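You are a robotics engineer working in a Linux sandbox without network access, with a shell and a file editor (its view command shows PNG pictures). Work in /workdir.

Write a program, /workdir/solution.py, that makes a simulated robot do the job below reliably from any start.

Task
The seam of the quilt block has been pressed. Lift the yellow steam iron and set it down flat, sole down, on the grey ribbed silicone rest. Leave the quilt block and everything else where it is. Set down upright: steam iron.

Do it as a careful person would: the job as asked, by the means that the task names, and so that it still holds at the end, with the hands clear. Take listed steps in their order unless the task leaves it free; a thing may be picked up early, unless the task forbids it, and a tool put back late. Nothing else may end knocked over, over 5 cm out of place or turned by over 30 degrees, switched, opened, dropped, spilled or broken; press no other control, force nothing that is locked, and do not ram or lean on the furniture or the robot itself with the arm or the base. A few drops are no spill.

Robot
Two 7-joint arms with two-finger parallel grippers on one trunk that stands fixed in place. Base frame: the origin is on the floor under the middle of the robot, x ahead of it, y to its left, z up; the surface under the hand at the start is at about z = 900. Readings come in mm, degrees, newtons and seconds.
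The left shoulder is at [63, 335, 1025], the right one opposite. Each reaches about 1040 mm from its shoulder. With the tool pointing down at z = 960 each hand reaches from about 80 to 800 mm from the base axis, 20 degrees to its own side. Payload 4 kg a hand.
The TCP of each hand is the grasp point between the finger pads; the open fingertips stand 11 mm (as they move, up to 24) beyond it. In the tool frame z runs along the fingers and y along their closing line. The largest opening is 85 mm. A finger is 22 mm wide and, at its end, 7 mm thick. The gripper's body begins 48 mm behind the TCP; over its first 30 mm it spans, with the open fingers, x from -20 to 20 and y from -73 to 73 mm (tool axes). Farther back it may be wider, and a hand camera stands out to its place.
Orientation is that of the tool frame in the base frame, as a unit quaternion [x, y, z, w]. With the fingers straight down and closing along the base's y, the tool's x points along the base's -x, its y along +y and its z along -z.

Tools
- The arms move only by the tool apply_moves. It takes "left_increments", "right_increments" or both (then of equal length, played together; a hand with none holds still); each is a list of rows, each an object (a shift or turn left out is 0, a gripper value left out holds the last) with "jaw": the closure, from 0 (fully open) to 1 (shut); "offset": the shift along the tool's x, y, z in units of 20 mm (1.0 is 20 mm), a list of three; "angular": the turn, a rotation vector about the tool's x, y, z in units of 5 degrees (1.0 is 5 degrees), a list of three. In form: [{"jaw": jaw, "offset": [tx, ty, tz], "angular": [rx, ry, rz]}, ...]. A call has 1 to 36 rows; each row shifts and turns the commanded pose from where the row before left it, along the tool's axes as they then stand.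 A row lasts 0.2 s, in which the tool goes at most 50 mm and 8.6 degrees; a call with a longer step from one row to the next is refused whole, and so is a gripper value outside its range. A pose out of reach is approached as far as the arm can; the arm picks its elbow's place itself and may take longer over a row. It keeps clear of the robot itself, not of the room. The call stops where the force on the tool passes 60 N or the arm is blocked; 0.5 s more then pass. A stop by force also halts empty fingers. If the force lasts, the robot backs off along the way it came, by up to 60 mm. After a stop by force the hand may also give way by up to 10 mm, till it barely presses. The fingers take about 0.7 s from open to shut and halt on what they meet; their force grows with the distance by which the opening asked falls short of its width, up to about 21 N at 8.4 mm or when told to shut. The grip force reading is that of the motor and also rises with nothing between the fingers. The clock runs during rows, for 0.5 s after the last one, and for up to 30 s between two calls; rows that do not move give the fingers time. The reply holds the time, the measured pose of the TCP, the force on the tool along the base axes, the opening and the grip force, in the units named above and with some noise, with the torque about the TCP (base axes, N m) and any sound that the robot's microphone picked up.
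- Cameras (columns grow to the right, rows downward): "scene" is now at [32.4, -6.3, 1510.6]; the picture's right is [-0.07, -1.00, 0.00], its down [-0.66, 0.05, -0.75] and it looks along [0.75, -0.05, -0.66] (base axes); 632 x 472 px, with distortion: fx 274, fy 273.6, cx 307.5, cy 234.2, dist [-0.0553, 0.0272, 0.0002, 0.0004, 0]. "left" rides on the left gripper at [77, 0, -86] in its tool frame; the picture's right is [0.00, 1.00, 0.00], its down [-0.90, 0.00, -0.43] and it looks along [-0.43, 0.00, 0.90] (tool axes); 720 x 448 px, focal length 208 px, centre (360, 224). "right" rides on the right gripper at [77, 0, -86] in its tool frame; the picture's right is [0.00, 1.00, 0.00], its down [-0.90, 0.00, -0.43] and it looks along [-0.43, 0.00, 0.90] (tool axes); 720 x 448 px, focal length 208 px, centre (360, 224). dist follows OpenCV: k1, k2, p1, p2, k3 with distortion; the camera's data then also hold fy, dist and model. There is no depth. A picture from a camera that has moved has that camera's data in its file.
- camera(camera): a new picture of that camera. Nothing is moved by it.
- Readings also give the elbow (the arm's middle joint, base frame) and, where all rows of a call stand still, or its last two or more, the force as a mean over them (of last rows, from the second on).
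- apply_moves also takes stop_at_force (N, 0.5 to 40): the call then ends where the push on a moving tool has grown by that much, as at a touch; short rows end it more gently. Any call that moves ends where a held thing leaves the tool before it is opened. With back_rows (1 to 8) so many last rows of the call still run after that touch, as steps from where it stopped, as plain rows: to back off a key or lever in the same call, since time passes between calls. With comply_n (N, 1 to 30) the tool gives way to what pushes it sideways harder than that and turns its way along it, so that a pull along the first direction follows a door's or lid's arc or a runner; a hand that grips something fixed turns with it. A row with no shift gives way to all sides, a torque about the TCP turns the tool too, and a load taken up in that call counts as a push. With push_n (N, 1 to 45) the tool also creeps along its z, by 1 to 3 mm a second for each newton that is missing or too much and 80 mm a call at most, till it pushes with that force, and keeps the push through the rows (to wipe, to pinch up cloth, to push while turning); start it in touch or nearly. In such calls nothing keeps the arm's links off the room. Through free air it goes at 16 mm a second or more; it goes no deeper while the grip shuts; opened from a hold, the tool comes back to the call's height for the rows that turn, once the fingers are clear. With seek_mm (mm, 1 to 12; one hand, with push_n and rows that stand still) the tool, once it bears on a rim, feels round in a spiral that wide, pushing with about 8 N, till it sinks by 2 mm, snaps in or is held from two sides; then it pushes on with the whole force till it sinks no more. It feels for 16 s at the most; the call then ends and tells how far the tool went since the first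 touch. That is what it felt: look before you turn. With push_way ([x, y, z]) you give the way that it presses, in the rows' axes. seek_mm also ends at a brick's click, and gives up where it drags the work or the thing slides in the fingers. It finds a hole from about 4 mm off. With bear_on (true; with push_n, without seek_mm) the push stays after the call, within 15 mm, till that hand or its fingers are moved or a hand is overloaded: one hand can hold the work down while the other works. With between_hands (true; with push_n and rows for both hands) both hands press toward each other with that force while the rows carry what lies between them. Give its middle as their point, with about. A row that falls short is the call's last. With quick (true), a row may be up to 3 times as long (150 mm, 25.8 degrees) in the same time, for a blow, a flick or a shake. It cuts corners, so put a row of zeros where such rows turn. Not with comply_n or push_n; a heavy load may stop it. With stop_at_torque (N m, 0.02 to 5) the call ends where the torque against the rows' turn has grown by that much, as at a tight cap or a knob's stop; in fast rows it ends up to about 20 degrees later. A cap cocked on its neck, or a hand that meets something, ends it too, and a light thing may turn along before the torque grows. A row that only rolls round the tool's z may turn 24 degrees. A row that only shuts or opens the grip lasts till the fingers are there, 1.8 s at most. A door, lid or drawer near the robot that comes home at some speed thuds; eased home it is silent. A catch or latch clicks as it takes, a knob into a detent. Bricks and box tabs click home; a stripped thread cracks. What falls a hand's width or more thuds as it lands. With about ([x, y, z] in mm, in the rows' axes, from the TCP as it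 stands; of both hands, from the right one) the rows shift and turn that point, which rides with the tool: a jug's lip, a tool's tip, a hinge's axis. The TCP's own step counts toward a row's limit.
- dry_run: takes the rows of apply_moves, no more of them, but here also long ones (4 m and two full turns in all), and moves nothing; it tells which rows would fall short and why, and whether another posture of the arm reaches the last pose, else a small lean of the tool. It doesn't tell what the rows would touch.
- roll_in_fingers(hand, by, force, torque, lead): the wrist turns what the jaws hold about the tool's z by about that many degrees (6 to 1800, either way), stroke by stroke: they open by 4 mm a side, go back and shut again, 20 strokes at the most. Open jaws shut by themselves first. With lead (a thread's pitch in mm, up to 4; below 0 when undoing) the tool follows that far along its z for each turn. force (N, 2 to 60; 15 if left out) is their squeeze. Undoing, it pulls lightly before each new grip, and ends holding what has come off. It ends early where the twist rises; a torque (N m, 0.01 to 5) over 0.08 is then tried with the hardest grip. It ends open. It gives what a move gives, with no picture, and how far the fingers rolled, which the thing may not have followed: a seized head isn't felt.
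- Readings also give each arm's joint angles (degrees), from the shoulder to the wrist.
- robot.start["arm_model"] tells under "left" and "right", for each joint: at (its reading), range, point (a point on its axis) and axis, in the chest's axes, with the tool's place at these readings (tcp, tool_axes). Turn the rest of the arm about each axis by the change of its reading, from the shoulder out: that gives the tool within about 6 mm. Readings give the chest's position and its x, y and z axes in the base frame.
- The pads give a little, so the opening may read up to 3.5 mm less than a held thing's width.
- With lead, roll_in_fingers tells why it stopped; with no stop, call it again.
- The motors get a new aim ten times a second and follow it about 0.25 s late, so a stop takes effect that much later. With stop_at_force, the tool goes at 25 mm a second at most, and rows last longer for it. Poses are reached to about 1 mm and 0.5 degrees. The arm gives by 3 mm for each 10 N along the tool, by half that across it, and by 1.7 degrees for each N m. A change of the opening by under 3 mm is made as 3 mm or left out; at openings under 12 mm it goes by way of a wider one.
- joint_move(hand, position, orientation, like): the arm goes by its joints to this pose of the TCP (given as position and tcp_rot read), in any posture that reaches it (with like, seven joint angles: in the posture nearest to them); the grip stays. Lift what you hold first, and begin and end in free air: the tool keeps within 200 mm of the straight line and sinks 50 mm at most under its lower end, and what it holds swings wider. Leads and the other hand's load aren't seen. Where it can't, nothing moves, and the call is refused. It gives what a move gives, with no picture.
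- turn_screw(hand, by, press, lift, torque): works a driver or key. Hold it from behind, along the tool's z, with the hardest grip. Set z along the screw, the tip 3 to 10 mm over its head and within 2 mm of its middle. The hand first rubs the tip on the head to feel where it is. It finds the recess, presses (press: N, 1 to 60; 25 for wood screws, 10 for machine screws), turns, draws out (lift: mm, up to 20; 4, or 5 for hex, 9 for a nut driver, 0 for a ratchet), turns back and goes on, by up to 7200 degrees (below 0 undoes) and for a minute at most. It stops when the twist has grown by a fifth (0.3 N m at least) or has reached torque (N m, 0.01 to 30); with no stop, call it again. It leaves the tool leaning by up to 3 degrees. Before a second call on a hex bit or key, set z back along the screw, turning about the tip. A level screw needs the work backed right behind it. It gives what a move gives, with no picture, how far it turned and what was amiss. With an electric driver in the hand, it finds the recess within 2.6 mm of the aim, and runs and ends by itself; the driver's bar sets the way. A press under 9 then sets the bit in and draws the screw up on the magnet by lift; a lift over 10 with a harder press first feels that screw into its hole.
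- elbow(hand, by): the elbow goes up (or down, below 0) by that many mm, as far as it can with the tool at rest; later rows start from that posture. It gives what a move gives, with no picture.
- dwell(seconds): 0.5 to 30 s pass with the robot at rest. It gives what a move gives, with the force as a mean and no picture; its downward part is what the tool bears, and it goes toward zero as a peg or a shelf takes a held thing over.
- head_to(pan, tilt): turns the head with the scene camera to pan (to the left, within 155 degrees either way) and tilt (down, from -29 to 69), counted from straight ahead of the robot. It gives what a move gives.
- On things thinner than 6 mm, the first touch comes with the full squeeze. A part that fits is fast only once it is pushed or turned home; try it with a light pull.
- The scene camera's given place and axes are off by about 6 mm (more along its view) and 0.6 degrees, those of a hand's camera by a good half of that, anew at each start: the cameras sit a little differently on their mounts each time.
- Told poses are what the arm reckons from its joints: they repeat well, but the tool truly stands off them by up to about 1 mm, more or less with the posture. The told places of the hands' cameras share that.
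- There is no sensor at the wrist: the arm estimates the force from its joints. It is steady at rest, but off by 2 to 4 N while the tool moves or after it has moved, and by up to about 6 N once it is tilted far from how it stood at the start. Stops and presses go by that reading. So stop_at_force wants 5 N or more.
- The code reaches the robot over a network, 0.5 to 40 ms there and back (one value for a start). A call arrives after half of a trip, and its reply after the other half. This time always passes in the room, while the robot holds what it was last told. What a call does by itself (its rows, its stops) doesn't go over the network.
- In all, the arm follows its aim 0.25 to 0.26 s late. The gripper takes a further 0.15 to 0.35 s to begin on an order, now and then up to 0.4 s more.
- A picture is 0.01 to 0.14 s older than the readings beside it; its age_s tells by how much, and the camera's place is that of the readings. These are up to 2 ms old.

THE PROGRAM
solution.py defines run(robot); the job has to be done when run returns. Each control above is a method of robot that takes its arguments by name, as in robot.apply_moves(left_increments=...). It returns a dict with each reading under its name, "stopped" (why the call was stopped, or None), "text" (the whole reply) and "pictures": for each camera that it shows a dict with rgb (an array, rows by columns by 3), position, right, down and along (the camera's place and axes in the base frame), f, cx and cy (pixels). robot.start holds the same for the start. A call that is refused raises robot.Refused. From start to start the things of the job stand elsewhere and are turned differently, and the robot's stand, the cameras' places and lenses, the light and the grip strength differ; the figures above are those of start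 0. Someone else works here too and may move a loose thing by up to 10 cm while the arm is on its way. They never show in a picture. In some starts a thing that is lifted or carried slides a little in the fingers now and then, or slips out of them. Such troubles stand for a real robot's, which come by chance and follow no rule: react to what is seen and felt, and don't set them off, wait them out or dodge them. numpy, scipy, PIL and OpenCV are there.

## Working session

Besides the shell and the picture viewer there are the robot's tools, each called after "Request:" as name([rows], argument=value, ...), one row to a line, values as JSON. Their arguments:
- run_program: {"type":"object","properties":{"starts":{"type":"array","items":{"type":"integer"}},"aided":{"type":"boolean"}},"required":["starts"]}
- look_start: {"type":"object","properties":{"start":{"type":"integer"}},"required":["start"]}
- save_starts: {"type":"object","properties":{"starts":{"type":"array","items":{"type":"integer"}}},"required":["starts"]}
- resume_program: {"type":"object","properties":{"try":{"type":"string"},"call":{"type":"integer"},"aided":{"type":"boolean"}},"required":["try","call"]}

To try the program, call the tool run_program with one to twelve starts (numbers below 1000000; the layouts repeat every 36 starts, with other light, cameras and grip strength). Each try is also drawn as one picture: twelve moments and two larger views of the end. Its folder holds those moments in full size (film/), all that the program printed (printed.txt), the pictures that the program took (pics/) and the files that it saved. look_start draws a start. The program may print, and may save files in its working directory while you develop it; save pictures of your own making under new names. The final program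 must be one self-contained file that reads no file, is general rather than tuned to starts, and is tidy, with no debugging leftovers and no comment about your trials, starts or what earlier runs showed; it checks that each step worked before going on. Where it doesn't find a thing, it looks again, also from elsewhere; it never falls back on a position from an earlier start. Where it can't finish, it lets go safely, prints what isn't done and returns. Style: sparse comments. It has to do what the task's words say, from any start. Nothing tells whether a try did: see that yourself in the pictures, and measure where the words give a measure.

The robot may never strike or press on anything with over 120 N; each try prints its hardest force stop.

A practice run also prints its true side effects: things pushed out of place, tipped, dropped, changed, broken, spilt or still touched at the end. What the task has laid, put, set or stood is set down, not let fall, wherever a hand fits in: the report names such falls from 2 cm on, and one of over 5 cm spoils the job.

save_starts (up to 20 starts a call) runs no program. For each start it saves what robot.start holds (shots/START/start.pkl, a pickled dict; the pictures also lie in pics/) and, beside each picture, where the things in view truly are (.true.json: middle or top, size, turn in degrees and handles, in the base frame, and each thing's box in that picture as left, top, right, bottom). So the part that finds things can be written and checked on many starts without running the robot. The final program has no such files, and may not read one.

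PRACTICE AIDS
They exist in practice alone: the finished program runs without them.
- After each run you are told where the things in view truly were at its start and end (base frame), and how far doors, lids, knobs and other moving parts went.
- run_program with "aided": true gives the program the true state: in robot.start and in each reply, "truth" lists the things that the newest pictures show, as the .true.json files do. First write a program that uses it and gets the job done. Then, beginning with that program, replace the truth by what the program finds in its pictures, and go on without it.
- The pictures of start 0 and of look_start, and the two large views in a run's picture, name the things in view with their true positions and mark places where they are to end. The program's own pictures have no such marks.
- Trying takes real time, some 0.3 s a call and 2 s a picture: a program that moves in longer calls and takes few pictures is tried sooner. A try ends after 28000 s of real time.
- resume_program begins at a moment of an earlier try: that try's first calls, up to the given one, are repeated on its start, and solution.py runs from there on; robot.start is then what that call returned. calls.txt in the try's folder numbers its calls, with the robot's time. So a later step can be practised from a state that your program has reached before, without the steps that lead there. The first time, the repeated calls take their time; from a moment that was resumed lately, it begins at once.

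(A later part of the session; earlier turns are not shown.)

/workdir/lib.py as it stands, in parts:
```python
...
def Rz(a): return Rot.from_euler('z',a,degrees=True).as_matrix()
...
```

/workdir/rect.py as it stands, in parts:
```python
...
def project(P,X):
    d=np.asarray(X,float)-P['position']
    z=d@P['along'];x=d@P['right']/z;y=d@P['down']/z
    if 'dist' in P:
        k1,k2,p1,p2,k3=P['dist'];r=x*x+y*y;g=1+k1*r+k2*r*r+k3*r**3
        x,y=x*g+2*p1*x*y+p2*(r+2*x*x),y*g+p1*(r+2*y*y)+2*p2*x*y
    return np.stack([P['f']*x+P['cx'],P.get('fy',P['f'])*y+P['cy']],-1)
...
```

View /workdir/pics/b.png

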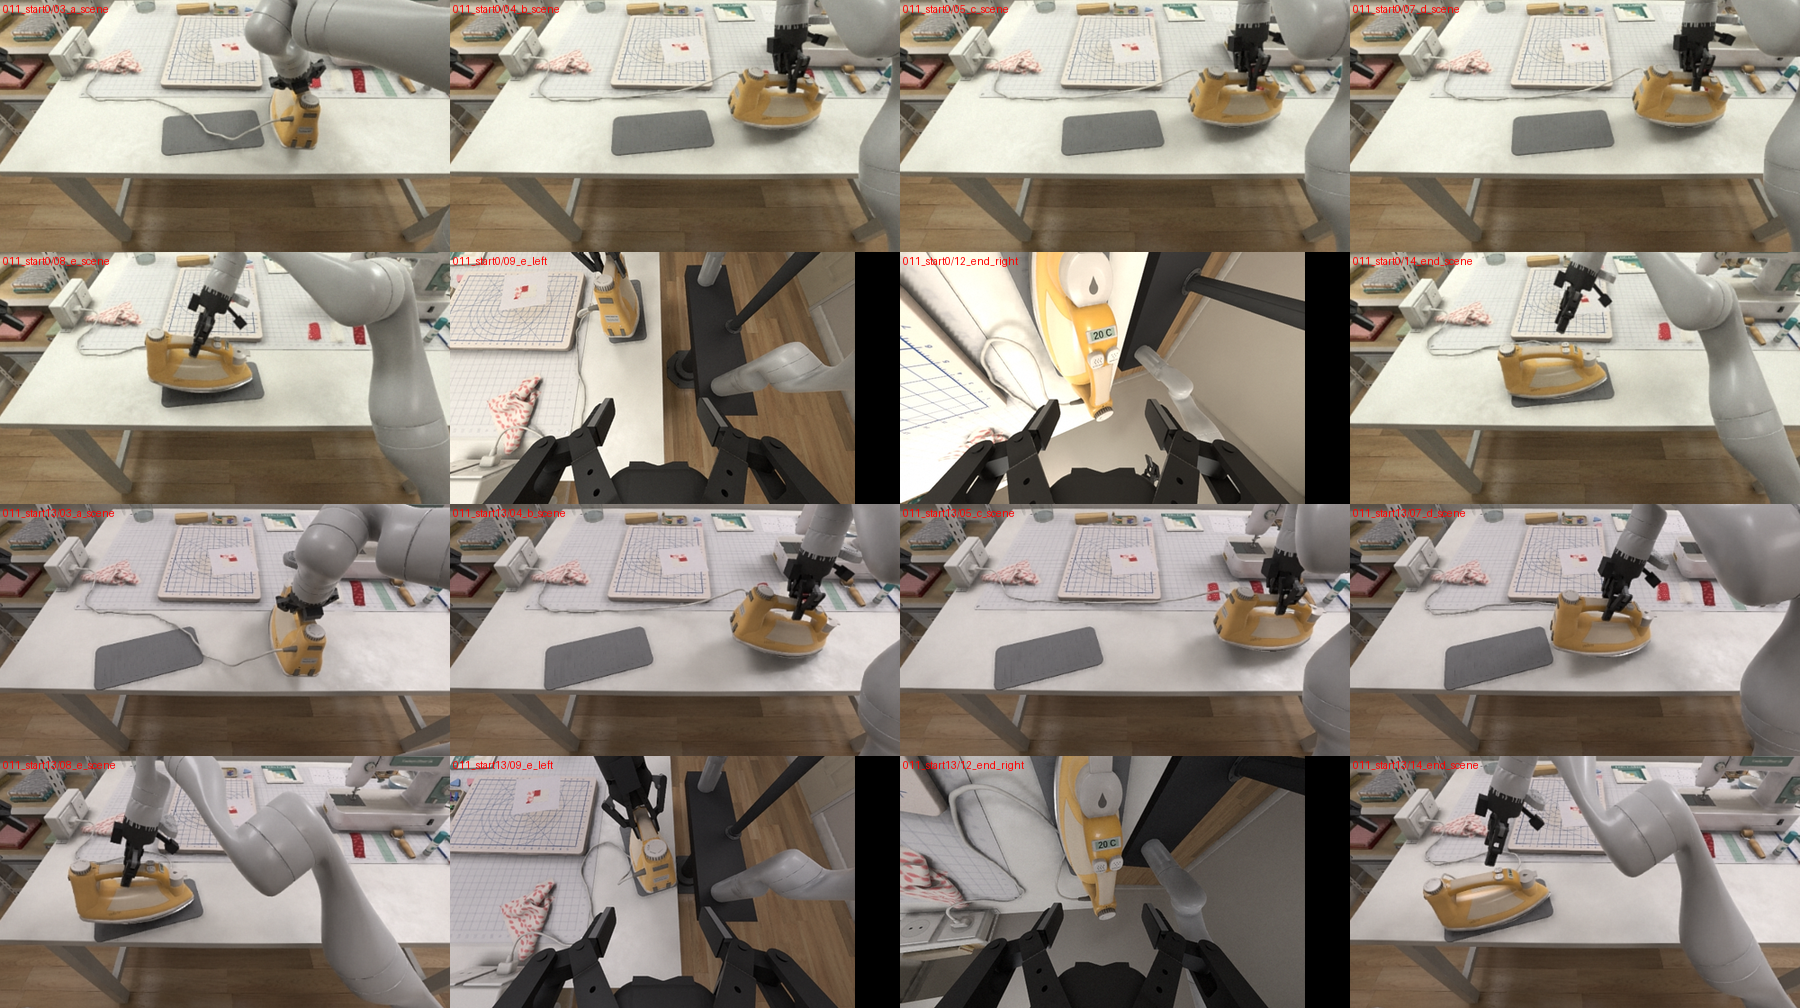

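```bash
cd /workdir; cat > data.py <<'E'
import glob,pickle,json,numpy as np
def starts():
    for s in range(36):
        d=pickle.load(open(f'shots/{s}/start.pkl','rb'));T={}
        for c in('scene','left','right'):
            for t in json.load(open(f'shots/{s}/pics/000_{c}.true.json'))['things']:T[t['name']]=t
        yield s,d,T
def shots(pat):
    for f in sorted(glob.glob(pat)):
        d=pickle.load(open(f,'rb'))
        if isinstance(d,dict) and 'pic' in d: yield f,d['pic'],{t['name']:t for t in d.get('truth') or []}
E
cat > t1.py <<'E'
from data import *
from rect import project
from lib import Rz
import cv2
for s,d,T in starts():
    if s%2:continue
    o=''
    for c in ('scene','right'):
        P=d['pictures'][c];im=P['rgb'].astype(float)
        def col(X):
            u=project(P,X).round().astype(int)
            if not(2<u[0]<im.shape[1]-3 and 2<u[1]<im.shape[0]-3):return np.zeros(3)
            return im[u[1]-1:u[1]+2,u[0]-1:u[0]+2].mean((0,1))
        i=np.array(T['steam iron']['centre']);r=np.array(T['silicone iron rest']['centre'])
        y=col(i+Rz(52)@[-105,52,-35]);g=col(r+[0,0,3]);w=col(r+[0,-200,-3])
        o+=f' | {c} y{y.astype(int)} rest{g.astype(int)} tab{w.astype(int)}'
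    print(s,o)
E
python3 t1.py
```

```text
0  | scene y[182 158 119] rest[127 128 122] tab[231 229 215] | right y[213 164  93] rest[158 153 146] tab[254 254 247]
2  | scene y[190 162 132] rest[125 120 124] tab[221 211 209] | right y[205 161 103] rest[147 146 156] tab[254 254 254]
4  | scene y[150 121  85] rest[104 101 102] tab[199 193 184] | right y[158 125  74] rest[104 105 106] tab[199 200 194]
6  | scene y[153 126  91] rest[118 119 127] tab[215 213 214] | right y[154 123  78] rest[115 117 125] tab[226 225 229]
8  | scene y[15 14 12] rest[117 119 121] tab[217 217 212] | right y[21 18 15] rest[120 114 114] tab[215 204 194]
10  | scene y[137 105  64] rest[96 93 90] tab[176 168 159] | right y[160 120  69] rest[106 104 103] tab[209 203 196]
12  | scene y[90 83 70] rest[110 107 103] tab[214 206 190] | right y[141 109  69] rest[102  99  97] tab[195 189 176]
14  | scene y[196 167 130] rest[130 124 121] tab[243 231 219] | right y[190 141  85] rest[136 128 125] tab[245 230 218]
16  | scene y[125  97  59] rest[85 86 88] tab[176 175 171] | right y[150 115  68] rest[98 97 98] tab[188 184 179]
18  | scene y[150 111  63] rest[112 107  99] tab[205 194 174] | right y[138 104  56] rest[103 102  95] tab[197 192 173]
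20  | scene y[48 45 41] rest[105 101  97] tab[210 201 185] | right y[163 121  73] rest[124 117 113] tab[240 226 208]
22  | scene y[135 109  83] rest[97 93 90] tab[181 171 159] | right y[133 102  72] rest[95 90 88] tab[180 167 158]
24  | scene y[156 135 102] rest[105 106 102] tab[200 200 188] | right y[163 129  78] rest[111 114 114] tab[204 207 200]
26  | scene y[18 15 15] rest[95 93 92] tab[179 172 164] | right y[179 146 101] rest[128 129 132] tab[252 253 251]
28  | scene y[79 74 71] rest[97 94 94] tab[184 177 168] | right y[139 118  90] rest[ 99 100 100] tab[186 185 178]
30  | scene y[155 115  67] rest[103  99  95] tab[207 196 182] | right y[140 123  98] rest[92 92 90] tab[183 182 172]
32  | scene y[145 122  97] rest[101  96  95] tab[192 181 172] | right y[153 113  66] rest[109 104 101] tab[204 194 184]
34  | scene y[116 104  88] rest[86 87 88] tab[164 164 160] | right y[102  80  46] rest[71 73 74] tab[141 143 138]
```

```bash
cd /workdir && ls && cat mot.py && cat body.py && cat data.py rect.py
```

```text
body.py
data.py
kin.py
lib.py
mont.py
mot.py
opt.py
opt2.py
pics
rect.py
runs
sheet.py
shots
showpk.py
solution.py
start0
t1.py
tab.py
torque.py
import numpy as np, pickle
from scipy.spatial.transform import Rotation as Rot
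FINGERS_DOWN=np.diag([1.,-1,-1])
def heading(a): return np.array([np.cos(np.radians(a)),np.sin(np.radians(a)),0.])
def wrap(a): return (a+180)%360-180
def axes(k): return Rot.from_euler('ZXY',[k[3],-k[5],-k[4]],degrees=True).as_matrix()@FINGERS_DOWN
class Hand:
    def __init__(s,cell,side):
        s.cell,s.side=cell,side
        st=cell.robot.start
        s.shoulder=np.array(st['arm_model'][side]['point'][1])+st['chest position']
        s.sign=1 if side=='right' else -1
    def read(s,n): return s.cell.last[f'{s.side}_{n}']
    def bearing(s,k): return np.degrees(np.arctan2(k[1]-s.shoulder[1],k[0]-s.shoulder[0]))
    def pose(s):
        p=np.array(s.read('position'),float)
        yaw,a,b=Rot.from_matrix(Rot.from_quat(s.read('tcp_rot')).as_matrix()@FINGERS_DOWN).as_euler('ZXY',degrees=True)
        near=s.bearing(p)+s.sign*(s.read('joint angles')[6]+5)
        return np.r_[p,near+wrap(yaw-near),-b,-a]
    def strain(s,k,load):
        z=axes(k)[:,2];w=k[:3]-309.5*z-s.shoulder;d=np.linalg.norm(w)
        if d>734: return d,180,99
        n=w/d;up=np.array([0,0,1.])-n[2]*n;up/=np.linalg.norm(up)
        a=(420.8**2-314.4**2+d*d)/(2*d);e=a*n+np.sqrt(max(420.8**2-a*a,0))*up
        bend=np.degrees(np.arccos(np.clip((w-e)@z/314.4,-1,1)))
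        m=9.81*(1.98*e+3.04*w+330*z)+load*(k[:3]-s.shoulder)
        return d,bend,np.hypot(m[0],m[1])/1000
    def show(s,tag=''):
        k=s.pose()
        print(tag,'t',s.cell.last['time'],s.side,k.round(1),'F',s.read('wrist_force'),'w',s.read('grip_width'),s.read('grip_force'),'q',np.round(s.read('joint angles')).astype(int),np.round(s.strain(k,14.5),1),s.cell.last['stopped'],[n for n in s.cell.last if 'reach' in n or 'short' in n])
    def move(s,keys,step=15,turn=4,**kw):
        k=s.pose();way=[]
        for n in map(np.array,keys):
            c=max(1,int(np.ceil(max(np.linalg.norm((n-k)[:3])/step,np.abs((n-k)[3:]).sum()/8.3,np.linalg.norm((n-k)[3:])/turn))))
            way+=[k+(n-k)*i/c for i in range(1,c+1)];k=n
        k=s.pose()
        while way:
            part,way=way[:36],way[36:];rows=[]
            for n in part:
                R=axes(k)
                rows.append({'offset':(R.T@(n-k)[:3]/20).tolist(),'angular':(Rot.from_matrix(R.T@axes(n)).as_rotvec(degrees=True)/5).tolist()});k=n
            s.cell.last=s.cell.robot.apply_moves(**{s.side+'_increments':rows},**kw)
            err=s.pose()-k
            if s.cell.last['stopped'] or np.linalg.norm(err[:3])>20 or abs(err[3:]).max()>5:
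                s.show(f'SHORT {err.round(0)}');return False
        return True
    def jaw(s,v):
        s.cell.last=s.cell.robot.apply_moves(**{s.side+'_increments':[{'jaw':v},{}]})
    def lean(s,k):
        return float(np.clip(45*np.cos(np.radians(k[3]-s.bearing(k))),-28,27))
class Cell:
    def __init__(s,robot):
        s.robot=robot;s.last=robot.start;s.T={t['name']:t for t in robot.start['truth']}
        s.left,s.right=Hand(s,'left'),Hand(s,'right');s.n=0
    def pic(s,cam,tag):
        r=s.robot.camera(camera=cam);s.n+=1
        pickle.dump({'pic':r['pictures'][cam],'truth':r.get('truth')},open(f'{s.n:02d}_{tag}_{cam}.pkl','wb'))
        s.T.update({t['name']:t for t in r['truth']})
        t=s.T['steam iron'];h=np.array(t['handles'][0]);d=h-t['centre'];u=heading(t['yaw'])
        print('   ',tag,'iron',t['centre'],t['yaw'],'nose-up',round(np.degrees(np.arctan2(-d@u,d[2]))-30,1),'tilt',t['tilt'],'rest',s.T['silicone iron rest']['centre'],s.T['silicone iron rest']['yaw'])
def run(robot):
    c=Cell(robot);h=c.right
    robot.head_to(pan=0,tilt=48)
    c.left.move([(380,430,1180,-90,40,0)],step=40,turn=7);c.left.show('park')
    I=c.T['steam iron'];g=np.array(I['centre'])-24*heading(I['yaw']);g[2]=1052
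    for ph in range(0,41,2):
        k=np.r_[g,I['yaw'],27,ph]
        if h.strain(k,0)[0]<718: break
    pre=k-np.r_[100*axes(k)[:,2],0,0,0]
    h.move([(500,-220,1180,116,10,ph/2),pre],step=40,turn=7);c.pic('right','pre')
    h.move([k],step=20);h.jaw(1);h.show('closed')
    def K(x,y,z,yaw):
        k=np.array([x,y,z,yaw,0,ph],float);k[4]=h.lean(k);return k
    a=k+[0,0,10,0,0,0];b=a.copy()
    while h.strain(b,14.5)[2]>34.5:b[0]-=5
    h.move([a,b,b+[-40,0,20,0,0,0]],step=8);h.show('lift');c.pic('scene','lift')
    S=c.T['silicone iron rest'];lane=S['centre'][0]+30;Z=1072
    h.move([K(g[0]-190,g[1],Z,52),K(lane,g[1]-90,Z,0)]);h.show('a');c.pic('scene','a')
    h.move([K(lane,g[1]-150,Z,-45),K(lane,g[1]-200,Z,-90)]);h.show('b');c.pic('scene','b')
    h.move([K(lane+20,g[1]-290,Z,-90)]);h.show('c');c.pic('scene','c');c.pic('left','c')
    S=c.T['silicone iron rest'];yaw=(S['yaw']+90)%180-180;t=np.array(S['centre'])-36*heading(yaw)
    while True:
        d,bend,tq=h.strain(K(t[0],t[1],Z,yaw),14.5)
        if d<715 and bend<108 and tq<34 and h.bearing(t)-yaw<160:break
        t+=10*heading(yaw)
    print('short by',np.linalg.norm(t-S['centre']+36*heading(yaw)))
    m=(h.pose()[:3]+t)/2
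    h.move([K(m[0]+10,m[1],Z,(yaw-90)/2)]);h.show('d');c.pic('scene','d')
    h.move([K(t[0],t[1],Z-10,yaw)]);h.show('e');c.pic('scene','e');c.pic('left','e');c.pic('right','e')
    h.move([K(t[0],t[1],1028,yaw)],step=4);h.show('f');c.pic('scene','f')
    h.jaw(0);k=h.pose();h.move([k+np.r_[-90*axes(k)[:,2],0,0,0]]);c.pic('right','end');c.pic('left','end');c.pic('scene','end')
import glob,pickle,json,numpy as np
def starts():
    for s in range(36):
        d=pickle.load(open(f'shots/{s}/start.pkl','rb'));T={}
        for c in('scene','left','right'):
            for t in json.load(open(f'shots/{s}/pics/000_{c}.true.json'))['things']:T[t['name']]=t
        yield s,d,T
def shots(pat):
    for f in sorted(glob.glob(pat)):
        d=pickle.load(open(f,'rb'))
        if isinstance(d,dict) and 'pic' in d: yield f,d['pic'],{t['name']:t for t in d.get('truth') or []}
import numpy as np,cv2,pickle
from lib import Rz
def project(P,X):
    d=np.asarray(X,float)-P['position']
    z=d@P['along'];x=d@P['right']/z;y=d@P['down']/z
    if 'dist' in P:
        k1,k2,p1,p2,k3=P['dist'];r=x*x+y*y;g=1+k1*r+k2*r*r+k3*r**3
        x,y=x*g+2*p1*x*y+p2*(r+2*x*x),y*g+p1*(r+2*y*y)+2*p2*x*y
    return np.stack([P['f']*x+P['cx'],P.get('fy',P['f'])*y+P['cy']],-1)
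def plane(P,o,a,b,ar,br,sc=3,grid=20):
    A,B=np.meshgrid(np.arange(ar[0],ar[1],1/sc),np.arange(br[1],br[0],-1/sc))
    uv=project(P,o+A[...,None]*a+B[...,None]*b).astype(np.float32)-0.5
    im=cv2.remap(P['rgb'],uv[...,0],uv[...,1],cv2.INTER_CUBIC)
    if grid:
        ov=im.copy()
        for t in range(int(np.ceil(ar[0]/grid))*grid,ar[1],grid):
            x=int((t-ar[0])*sc);cv2.line(ov,(x,0),(x,9999),(0,0,255),1);cv2.putText(im,str(t),(x+2,12),0,.4,(255,0,0));cv2.putText(ov,str(t),(x+2,12),0,.4,(255,0,0))
        for t in range(int(np.ceil(br[0]/grid))*grid,br[1],grid):
            y=int((br[1]-t)*sc);cv2.line(ov,(0,y),(9999,y),(0,0,255),1);cv2.putText(im,str(t),(2,y-2),0,.4,(255,0,0));cv2.putText(ov,str(t),(2,y-2),0,.4,(255,0,0))
        im=cv2.addWeighted(im,.65,ov,.35,0)
    return im
if __name__=='__main__':
    R=Rz(52);o=np.array([791,-90,0.])
    L=lambda n:pickle.load(open(f'runs/004_start29/{n}.pkl','rb'))['pic']
    a=plane(L('v5'),o,R[:,0],R[:,2],(-190,190),(900,1100))
    b=plane(L('v3'),o+[0,0,1062],R[:,0],R[:,1],(-190,190),(-80,80))
    print(L('v5')['position'],R.T@(L('v5')['position']-o),R.T@(L('v3')['position']-o))
    cv2.imwrite('pics/a.png',np.vstack([a,b])[...,::-1])
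```

```bash
cd /workdir && ls runs runs/011* | head -60 && cat shots/0/pics/000_scene.true.json | head -c 3000 && cat kin.py torque.py
```

```text
runs:
002_start1
004_start29
005_start12
006_start12
007_start34
008_start34
009_start34
010_start0
011_start0
011_start13

runs/011_start0:
01_pre_right.pkl
02_lift_scene.pkl
03_a_scene.pkl
04_b_scene.pkl
05_c_scene.pkl
06_c_left.pkl
07_d_scene.pkl
08_e_scene.pkl
09_e_left.pkl
10_e_right.pkl
11_f_scene.pkl
12_end_right.pkl
13_end_left.pkl
14_end_scene.pkl
calls.txt
film
film.png
pics
printed.txt
solution.py

runs/011_start13:
01_pre_right.pkl
02_lift_scene.pkl
03_a_scene.pkl
04_b_scene.pkl
05_c_scene.pkl
06_c_left.pkl
07_d_scene.pkl
08_e_scene.pkl
09_e_left.pkl
10_e_right.pkl
11_f_scene.pkl
12_end_right.pkl
13_end_left.pkl
14_end_scene.pkl
calls.txt
film
film.png
pics
printed.txt
solution.py
{"time_s": 0.0, "things": [{"name": "steam iron", "centre": [891.0, -90.0, 997.0], "size": [302.0, 129.0, 142.0], "yaw": 52.0, "tilt": 0, "foot_top_z": [925.0, 1068.0], "handles": [[870.0, -116.0, 1055.0]], "box": [282, 164, 356, 219]}, {"name": "silicone iron rest", "centre": [493.0, 36.0, 903.0], "size": [145.0, 300.0, 6.0], "yaw": -173.0, "tilt": 0, "foot_top_z": [900.0, 906.0], "box": [222, 268, 340, 327]}, {"name": "iron heat dial", "centre": [814.0, -187.0, 1073.0], "handles": [[814.0, -187.0, 1073.0]], "moves": "turns", "axis": [0.0, 0.0, -1.0], "pivot": [814.0, -187.0, 1072.0], "now": 0.0, "shut_open": [0.0, 210.0], "box": [341, 172, 354, 182]}, {"name": "checked fabric strip", "centre": [733.0, -332.0, 903.0], "corners": [[778.0, -323.0, 903.0], [688.0, -301.0, 903.0], [688.0, -339.0, 903.0], [779.0, -360.0, 903.0]], "top_z": 906.0, "own_corners": [[688.0, -301.0, 903.0], [688.0, -339.0, 903.0], [779.0, -360.0, 903.0], [778.0,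 -323.0, 903.0]], "lies_open": 1.0, "box": [383, 223, 394, 240]}, {"name": "flowered fabric strip", "centre": [735.0, -337.0, 904.0], "corners": [[779.0, -328.0, 903.0], [689.0, -307.0, 904.0], [690.0, -344.0, 904.0], [780.0, -365.0, 903.0]], "top_z": 907.0, "own_corners": [[689.0, -307.0, 904.0], [690.0, -344.0, 904.0], [780.0, -365.0, 903.0], [779.0, -328.0, 903.0]], "lies_open": 1.0, "box": [384, 223, 396, 239]}, {"name": "dotted fabric strip", "centre": [736.0, -340.0, 906.0], "corners": [[779.0, -326.0, 903.0], [687.0, -316.0, 906.0], [693.0, -352.0, 903.0], [785.0, -363.0, 904.0]], "top_z": 910.0, "own_corners": [[687.0, -316.0, 906.0], [693.0, -352.0, 903.0], [785.0, -363.0, 904.0], [779.0, -326.0, 903.0]], "lies_open": 1.0, "box": [384, 222, 398, 239]}, {"name": "iron cord", "centre": [669.0, 215.0, 921.0], "corners": [[800.0, 528.0, 955.0], [649.0, 479.0, 906.0], [673.0, -84.0, 932.0], [765.0, -154.0, 1016.0]], "top_z": 1016.0, "box": [134, 199, 339, 268]}]}import numpy as np, pickle
from scipy.spatial.transform import Rotation as Rot
from scipy.optimize import least_squares
class Arm:
    def __init__(s,start,side):
        m=start['arm_model'][side]
        s.at=np.array(m['at']); s.rng=np.array(m['range']); s.p=np.array(m['point'])+start['chest position']
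        s.a=np.array(m['axis']); s.a/=np.linalg.norm(s.a,axis=1)[:,None]
        s.tcp=np.array(m['tcp'])+start['chest position']; s.R=np.array(m['tool_axes']).T
    def fk(s,q,pts=False):
        Rs=Rot.from_rotvec(s.a*np.radians(q-s.at)[:,None]).as_matrix()
        R=np.eye(3);t=np.zeros(3);P=[];A=[]
        for i in range(7):
            P.append(R@s.p[i]+t);A.append(R@s.a[i])
            t=t+R@(s.p[i]-Rs[i]@s.p[i]);R=R@Rs[i]
        if pts: return R@s.tcp+t,R@s.R,np.array(P),np.array(A)
        return R@s.tcp+t,R@s.R
    def ik(s,p,R,q0,margin=3,it=100):
        q=np.array(q0,float)
        for _ in range(it):
            t,Q,P,A=s.fk(q,True)
            e=np.r_[p-t,200*Rot.from_matrix(R@Q.T).as_rotvec()]
            if np.linalg.norm(e)<0.1:break
            J=np.vstack([np.cross(A,t-P).T,200*A.T])
            free=np.ones(7,bool)
            for _ in range(3):
                Jf=J*free
                dq=np.degrees(Jf.T@np.linalg.solve(Jf@Jf.T+100*np.eye(6),e))
                dq*=min(1,10/max(abs(dq).max(),1e-9))
                bad=((q+dq<s.rng[:,0]+margin)&(dq<0))|((q+dq>s.rng[:,1]-margin)&(dq>0))
                if not bad.any():break
                free&=~bad
            q=np.clip(q+dq,s.rng[:,0]+margin,s.rng[:,1]-margin)
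        return q,np.linalg.norm(e)
def grasp_R(yaw,theta,phi,flip):
    # iron axes u(nose) v(left) w(up); tool z down, leaning theta toward the nose and phi toward the right
    R0=np.array([[-1,0,0],[0,1,0],[0,0,-1.]])
    if flip: R0=R0@np.diag([-1,-1,1.])
    return Rot.from_euler('z',yaw,degrees=True).as_matrix()@Rot.from_euler('x',-phi,degrees=True).as_matrix()@Rot.from_euler('y',-theta,degrees=True).as_matrix()@R0
if __name__=='__main__':
    st=pickle.load(open('shots/0/start.pkl','rb'))
    print(grasp_R(0,30,20,True)[:,2])
    for side in('right','left'):
        A=Arm(st,side); sh=A.p[1]
        print(side,np.linalg.norm(A.p[3]-A.p[1]),np.linalg.norm(A.p[5]-A.p[3]),np.linalg.norm(A.p[5]-A.tcp))
        for H in[(870,-67),(870,-117),(820,-67),(820,-167),(770,-66),(770,-166)]:
            p=np.array([*H,1055.])
            print(H)
            for phi in ((0,10,20,30) if side=='right' else (30,45,60,75)):
                print('  phi',phi,[int(np.linalg.norm(p-309.5*grasp_R(52,th,phi,True)[:,2]-sh)) for th in(0,10,20,30,35,40,45,50)])
import numpy as np,pickle
from kin import *
# rough link masses (kg) and where they sit along the arm
def torques(A,q,load=0):
    t,R,P,Ax=A.fk(np.array(q,float),True)
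    S,E,Wr=P[1],P[3],P[5]; z=R[:,2]
    pts=[(2,1.164,S+(E-S)*0.238),(3,1.164,S+(E-S)*0.78),(4,0.930,E+(Wr-E)*0.24),(5,0.678,E+(Wr-E)*0.865),(6,0.678,Wr+z*45),(7,0.5,Wr+z*136),(7,1.05,Wr+z*220),(7,load/9.81,t)]
    return np.array([sum(np.cross((c-P[j])/1000,[0,0,-9.81*m])@Ax[j] for k,m,c in pts if k>j) for j in range(7)])
if __name__=='__main__':
    st=pickle.load(open('shots/12/start.pkl','rb'));A=Arm(st,'right')
    for q,l in[([15.0,46.7,18.7,45.3,-41.5,68.0,55.6],12.7),([14.5,48.0,18.7,41.7,-41.1,71.1,53.6],12.2),([14.5,48.0,18.7,41.7,-41.1,71.1,53.6],0),([36.8,15.8,4.4,87.8,-35.9,62.7,73.0],14.5)]:
        print(torques(A,q,l).round(1))
```

```bash
cd /workdir && cat sheet.py showpk.py mont.py; python -c "
from data import *
for s,d,T in starts():
    I=T['steam iron'];R=T['silicone iron rest'];print(s,I['centre'],R['centre'],R['yaw'],d['head pan, tilt'])
"; python showpk.py pics/a.png 3 runs/011_start0/01_pre_right.pkl runs/011_start0/08_e_scene.pkl runs/011_start0/09_e_left.pkl runs/011_start0/10_e_right.pkl runs/011_start0/12_end_right.pkl runs/011_start0/13_end_left.pkl
```

```text
import sys,pickle,glob
from PIL import Image,ImageDraw
# sheet.py out cols scale crop files
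out,cols,sc=sys.argv[1],int(sys.argv[2]),float(sys.argv[3]);ims=[]
for f in sys.argv[4:]:
    i=Image.fromarray(pickle.load(open(f,'rb'))['pic']['rgb'])
    i=i.crop((60,110,560,390)) if i.width==632 else i.resize((450,280),Image.LANCZOS)
    i=i.resize((int(i.width*sc),int(i.height*sc)),Image.LANCZOS);ImageDraw.Draw(i).text((3,3),f[5:-4],fill=(255,0,0));ims.append(i)
w=max(i.width for i in ims);h=max(i.height for i in ims)
W=Image.new('RGB',(w*cols,h*((len(ims)+cols-1)//cols)))
for j,i in enumerate(ims): W.paste(i,((j%cols)*w,(j//cols)*h))
W.save(out)
import sys,pickle
from PIL import Image
out,cols=sys.argv[1],int(sys.argv[2]); ims=[Image.fromarray(pickle.load(open(f,'rb'))['pic']['rgb']) for f in sys.argv[3:]]
w=max(i.width for i in ims);h=max(i.height for i in ims)
W=Image.new('RGB',(w*cols,h*((len(ims)+cols-1)//cols)))
for j,i in enumerate(ims): W.paste(i,((j%cols)*w,(j//cols)*h))
W.save(out)
import sys
from PIL import Image
out,cols=sys.argv[1],int(sys.argv[2]); ims=[Image.open(f).convert('RGB') for f in sys.argv[3:]]
w=max(i.width for i in ims);h=max(i.height for i in ims)
W=Image.new('RGB',(w*cols,h*((len(ims)+cols-1)//cols)))
for j,i in enumerate(ims): W.paste(i,((j%cols)*w,(j//cols)*h))
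W.save(out)
0 [891.0, -90.0, 997.0] [493.0, 36.0, 903.0] -173.0 [-4.1, 41.1]
1 [841.0, -140.0, 997.0] [395.0, 35.0, 903.0] -172.0 [-10.7, 54.3]
2 [791.0, -140.0, 997.0] [361.0, 33.0, 903.0] -9.0 [-1.8, 49.9]
3 [841.0, -90.0, 997.0] [420.0, 32.0, 903.0] 165.0 [-9.3, 53.2]
4 [841.0, -40.0, 997.0] [410.0, 30.0, 903.0] -8.0 [-13.2, 44.7]
5 [841.0, -140.0, 997.0] [388.0, -177.0, 903.0] 1.0 [-5.1, 47.1]
6 [841.0, -140.0, 997.0] [418.0, 181.0, 903.0] 27.0 [2.5, 51.5]
7 [841.0, -140.0, 997.0] [389.0, 142.0, 903.0] -178.0 [8.4, 42.9]
8 [891.0, -90.0, 997.0] [418.0, 327.0, 903.0] 172.0 [12.9, 45.9]
9 [841.0, -90.0, 997.0] [380.0, 218.0, 903.0] 176.0 [3.4, 44.6]
10 [841.0, -90.0, 997.0] [419.0, 250.0, 903.0] 16.0 [13.7, 43.5]
11 [891.0, -90.0, 997.0] [473.0, 65.0, 903.0] 17.0 [8.2, 41.2]
12 [791.0, -90.0, 997.0] [398.0, 97.0, 903.0] 3.0 [10.4, 45.2]
13 [841.0, -90.0, 997.0] [410.0, 214.0, 903.0] -161.0 [13.1, 55.2]
14 [891.0, -90.0, 997.0] [436.0, 37.0, 903.0] 167.0 [7.1, 50.2]
15 [891.0, -90.0, 997.0] [449.0, 26.0, 903.0] -164.0 [-1.1, 43.4]
16 [841.0, -140.0, 997.0] [398.0, -47.0, 903.0] 2.0 [-5.9, 50.5]
17 [841.0, -140.0, 997.0] [407.0, 71.0, 903.0] -145.0 [-7.3, 52.5]
18 [841.0, -90.0, 997.0] [462.0, 257.0, 903.0] -10.0 [16.3, 46.3]
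19 [891.0, -90.0, 997.0] [443.0, 267.0, 903.0] -26.0 [7.3, 41.2]
20 [841.0, -140.0, 997.0] [430.0, 92.0, 903.0] 20.0 [7.9, 51.8]
21 [891.0, -90.0, 997.0] [475.0, 211.0, 903.0] -13.0 [10.1, 52.5]
22 [841.0, -90.0, 997.0] [469.0, 108.0, 903.0] 1.0 [-11.9, 44.6]
23 [841.0, -140.0, 997.0] [390.0, -138.0, 903.0] -176.0 [-17.1, 45.1]
24 [841.0, -140.0, 997.0] [385.0, -123.0, 903.0] -179.0 [3.4, 53.3]
25 [791.0, -90.0, 997.0] [347.0, 210.0, 903.0] -21.0 [12.6, 46.9]
26 [791.0, -40.0, 997.0] [376.0, 259.0, 903.0] 11.0 [6.9, 54.5]
27 [841.0, -140.0, 997.0] [450.0, 157.0, 903.0] 171.0 [7.8, 52.0]
28 [841.0, -90.0, 997.0] [401.0, 96.0, 903.0] -152.0 [9.3, 44.5]
29 [791.0, -90.0, 997.0] [367.0, -123.0, 903.0] -180.0 [-20.6, 48.6]
30 [791.0, -90.0, 997.0] [364.0, 221.0, 903.0] -22.0 [6.4, 52.9]
31 [791.0, -140.0, 997.0] [355.0, 145.0, 903.0] -143.0 [-3.1, 49.6]
32 [791.0, -140.0, 997.0] [394.0, 86.0, 903.0] 8.0 [-0.5, 46.2]
33 [841.0, -140.0, 997.0] [411.0, 211.0, 903.0] 6.0 [3.4, 44.6]
34 [891.0, -40.0, 997.0] [484.0, 195.0, 903.0] -11.0 [2.7, 50.5]
35 [891.0, -90.0, 997.0] [441.0, 184.0, 903.0] 15.0 [6.2, 47.0]
```

View /workdir/pics/a.png

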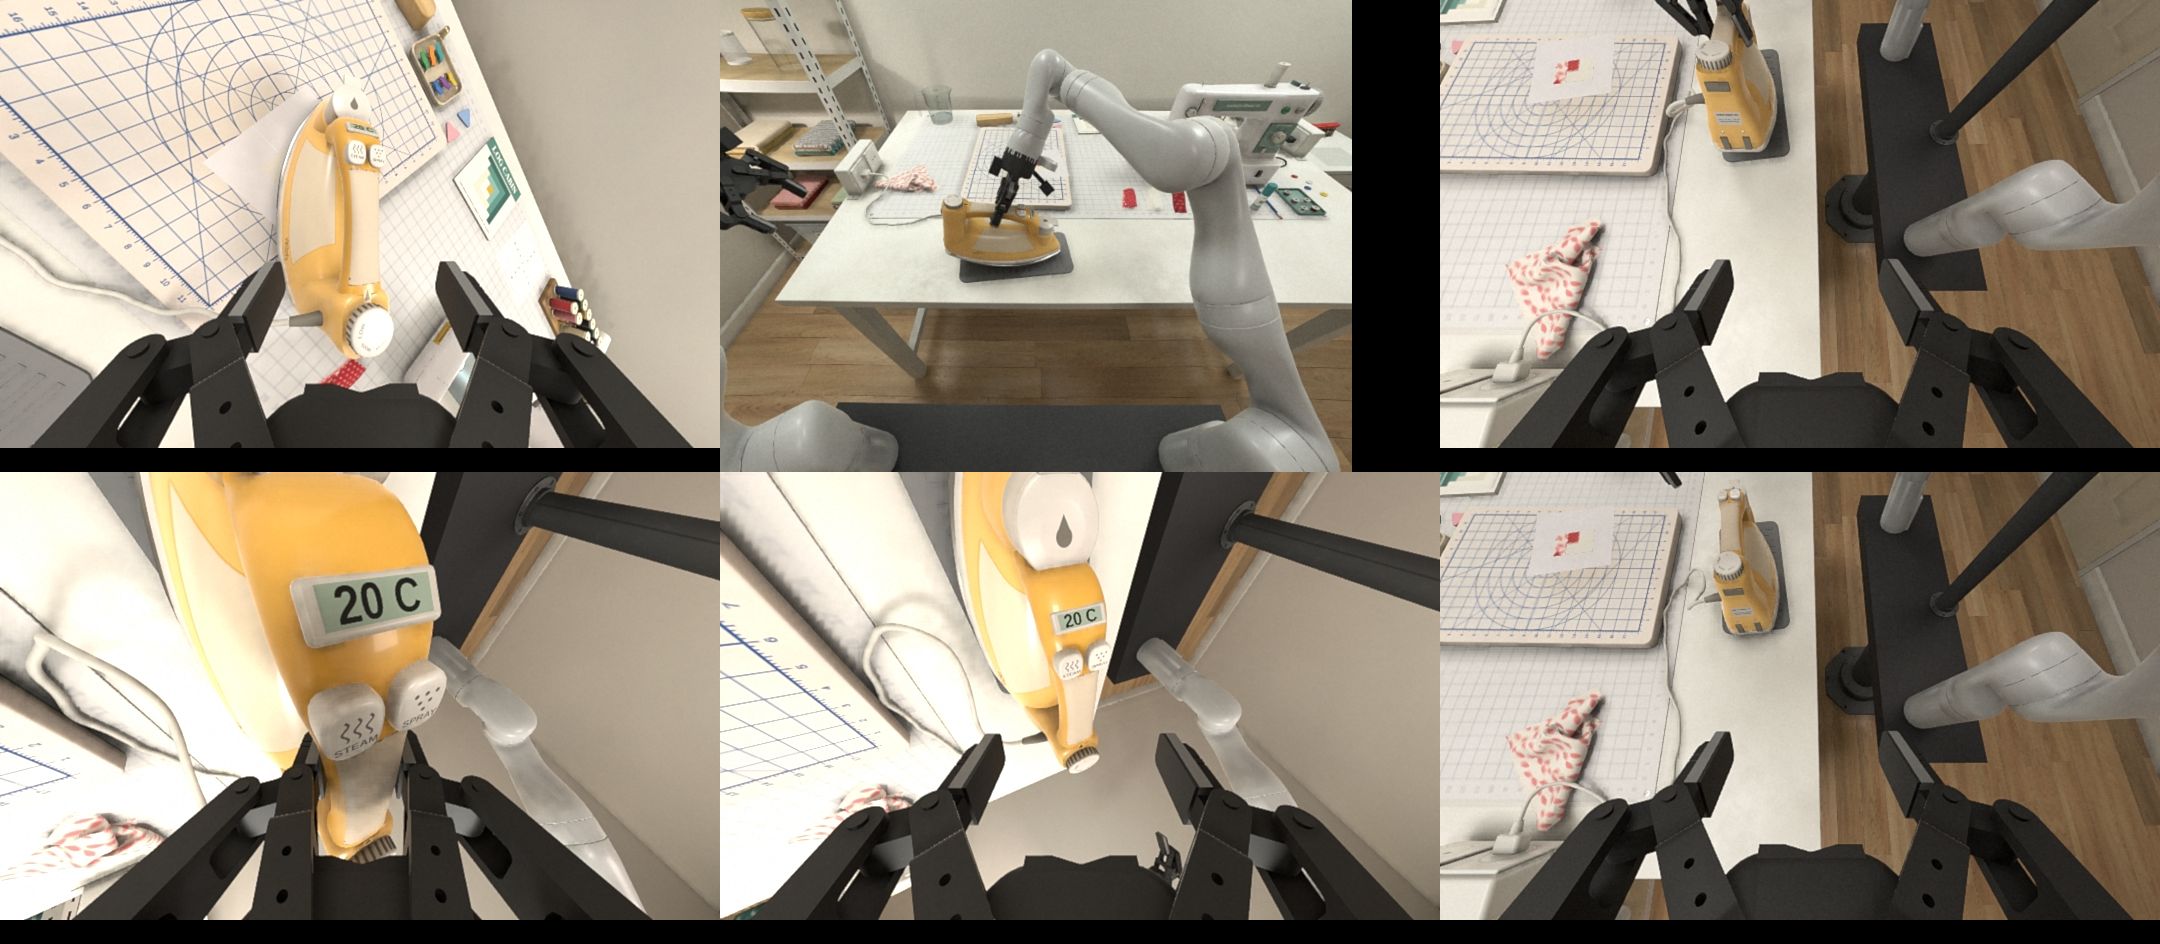

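```bash
cd /workdir && cat > m1.py <<'EOF'
import numpy as np,cv2
from data import *
def balanced(rgb):
    a=cv2.GaussianBlur(rgb.astype(np.float32),(0,0),0.6)
    f=a.reshape(-1,3)[::7];hi=f.max(1);lo=f.min(1)
    ok=(hi<250)&(lo>0.7*hi);ok&=hi>np.percentile(hi[ok],50)
    w=np.median(f[ok]/f[ok].mean(1,keepdims=True),0)
    return a/w,w
def yellow(rgb):
    a,w=balanced(rgb);r,g,b=a.transpose(2,0,1)
    s=(r-b)/(r+8);q=(g-b)/(r-b+1e-3)
    return s,q,w
if __name__=='__main__':
    T=[]
    for s,d,t in starts():
        P=d['pictures']['scene'];S,q,w=yellow(P['rgb'])
        import json
        b=[x for x in json.load(open(f'shots/{s}/pics/000_scene.true.json'))['things'] if x['name']=='steam iron']
        b=b[0]['box'];cx,cy=(b[0]+b[2])//2,(b[1]+b[3])//2
        sl=np.s_[max(cy-45,0):max(cy-45,0)+90,cx-60:cx+60]
        m=(S>0.3)&(q>0.4)&(q<0.9)
        bb=np.s_[b[1]:b[3],b[0]:b[2]]
        print(s,w.round(2),np.percentile(S[bb][m[bb]],[25,50,90]).round(2),np.percentile(q[bb][m[bb]],[5,50,95]).round(2),m[bb].sum())
        im=cv2.resize(P['rgb'][sl],None,fx=2,fy=2,interpolation=cv2.INTER_CUBIC)
        mm=cv2.resize(m[sl].astype(np.uint8),None,fx=2,fy=2,interpolation=cv2.INTER_NEAREST)
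        cv2.drawContours(im,cv2.findContours(mm,cv2.RETR_LIST,cv2.CHAIN_APPROX_NONE)[0],-1,(0,0,255),1)
        T.append(im)
    cv2.imwrite('pics/a.png',np.vstack([np.hstack(T[i:i+6]) for i in range(0,36,6)])[...,::-1])
EOF
python m1.py
```

```text
0 [1.03 1.02 0.95] [0.39 0.46 0.5 ] [0.57 0.6  0.62] 1555
1 [1.03 1.01 0.96] [0.4  0.47 0.53] [0.56 0.59 0.62] 1564
2 [1.03 0.99 0.98] [0.42 0.47 0.52] [0.56 0.6  0.62] 2589
3 [1.02 1.01 0.97] [0.42 0.48 0.53] [0.56 0.59 0.62] 2525
4 [1.04 1.   0.96] [0.41 0.47 0.52] [0.55 0.59 0.62] 2367
5 [1.05 1.01 0.94] [0.41 0.47 0.53] [0.55 0.59 0.63] 1715
6 [1.01 0.99 1.  ] [0.39 0.45 0.49] [0.56 0.6  0.62] 1372
7 [1.   1.   1.01] [0.42 0.47 0.52] [0.55 0.59 0.62] 2302
8 [1.01 1.01 0.99] [0.39 0.45 0.56] [0.56 0.6  0.62] 1070
9 [1.09 1.   0.91] [0.4  0.46 0.57] [0.54 0.59 0.62] 1546
10 [1.05 1.   0.95] [0.4  0.47 0.52] [0.55 0.6  0.63] 1897
11 [1.04 1.   0.97] [0.41 0.47 0.52] [0.55 0.58 0.61] 2094
12 [1.05 1.01 0.94] [0.41 0.47 0.55] [0.55 0.59 0.63] 1755
13 [1.03 0.99 0.98] [0.39 0.45 0.55] [0.53 0.58 0.61] 1146
14 [1.06 1.   0.94] [0.42 0.47 0.53] [0.56 0.6  0.62] 2889
15 [1.07 1.   0.94] [0.4  0.46 0.51] [0.55 0.59 0.62] 1882
16 [1.01 1.   0.99] [0.42 0.48 0.52] [0.55 0.57 0.61] 2334
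17 [1.07 1.01 0.92] [0.43 0.49 0.54] [0.54 0.58 0.6 ] 3015
18 [1.08 1.02 0.91] [0.41 0.47 0.52] [0.55 0.58 0.62] 1992
19 [1.07 1.02 0.91] [0.41 0.47 0.52] [0.56 0.6  0.64] 1957
20 [1.06 1.01 0.93] [0.41 0.48 0.55] [0.54 0.58 0.61] 2643
21 [0.99 1.02 0.99] [0.39 0.46 0.55] [0.55 0.59 0.62] 1398
22 [1.06 1.   0.94] [0.4  0.47 0.52] [0.54 0.58 0.62] 1468
23 [1.05 0.99 0.95] [0.41 0.47 0.52] [0.55 0.59 0.62] 2352
24 [1.03 1.02 0.96] [0.41 0.48 0.52] [0.57 0.6  0.62] 1824
25 [1.02 1.   0.98] [0.37 0.42 0.52] [0.54 0.6  0.62] 1055
26 [1.05 1.   0.96] [0.38 0.44 0.55] [0.53 0.59 0.62] 1149
27 [1.   1.01 0.99] [0.4  0.46 0.57] [0.55 0.6  0.63] 1574
28 [1.05 1.   0.95] [0.39 0.45 0.51] [0.55 0.59 0.63] 1171
29 [1.01 1.01 0.98] [0.41 0.47 0.51] [0.55 0.58 0.62] 2384
30 [1.06 1.   0.94] [0.38 0.46 0.56] [0.54 0.58 0.61] 1121
31 [1.05 1.01 0.94] [0.41 0.47 0.53] [0.55 0.6  0.63] 2240
32 [1.06 0.99 0.95] [0.43 0.48 0.53] [0.54 0.58 0.62] 3174
33 [1.01 1.02 0.97] [0.39 0.45 0.56] [0.55 0.59 0.62] 1013
34 [1.01 1.01 0.98] [0.42 0.48 0.53] [0.55 0.57 0.6 ] 2316
35 [1.02 1.   0.98] [0.4  0.47 0.54] [0.56 0.6  0.63] 1299
```

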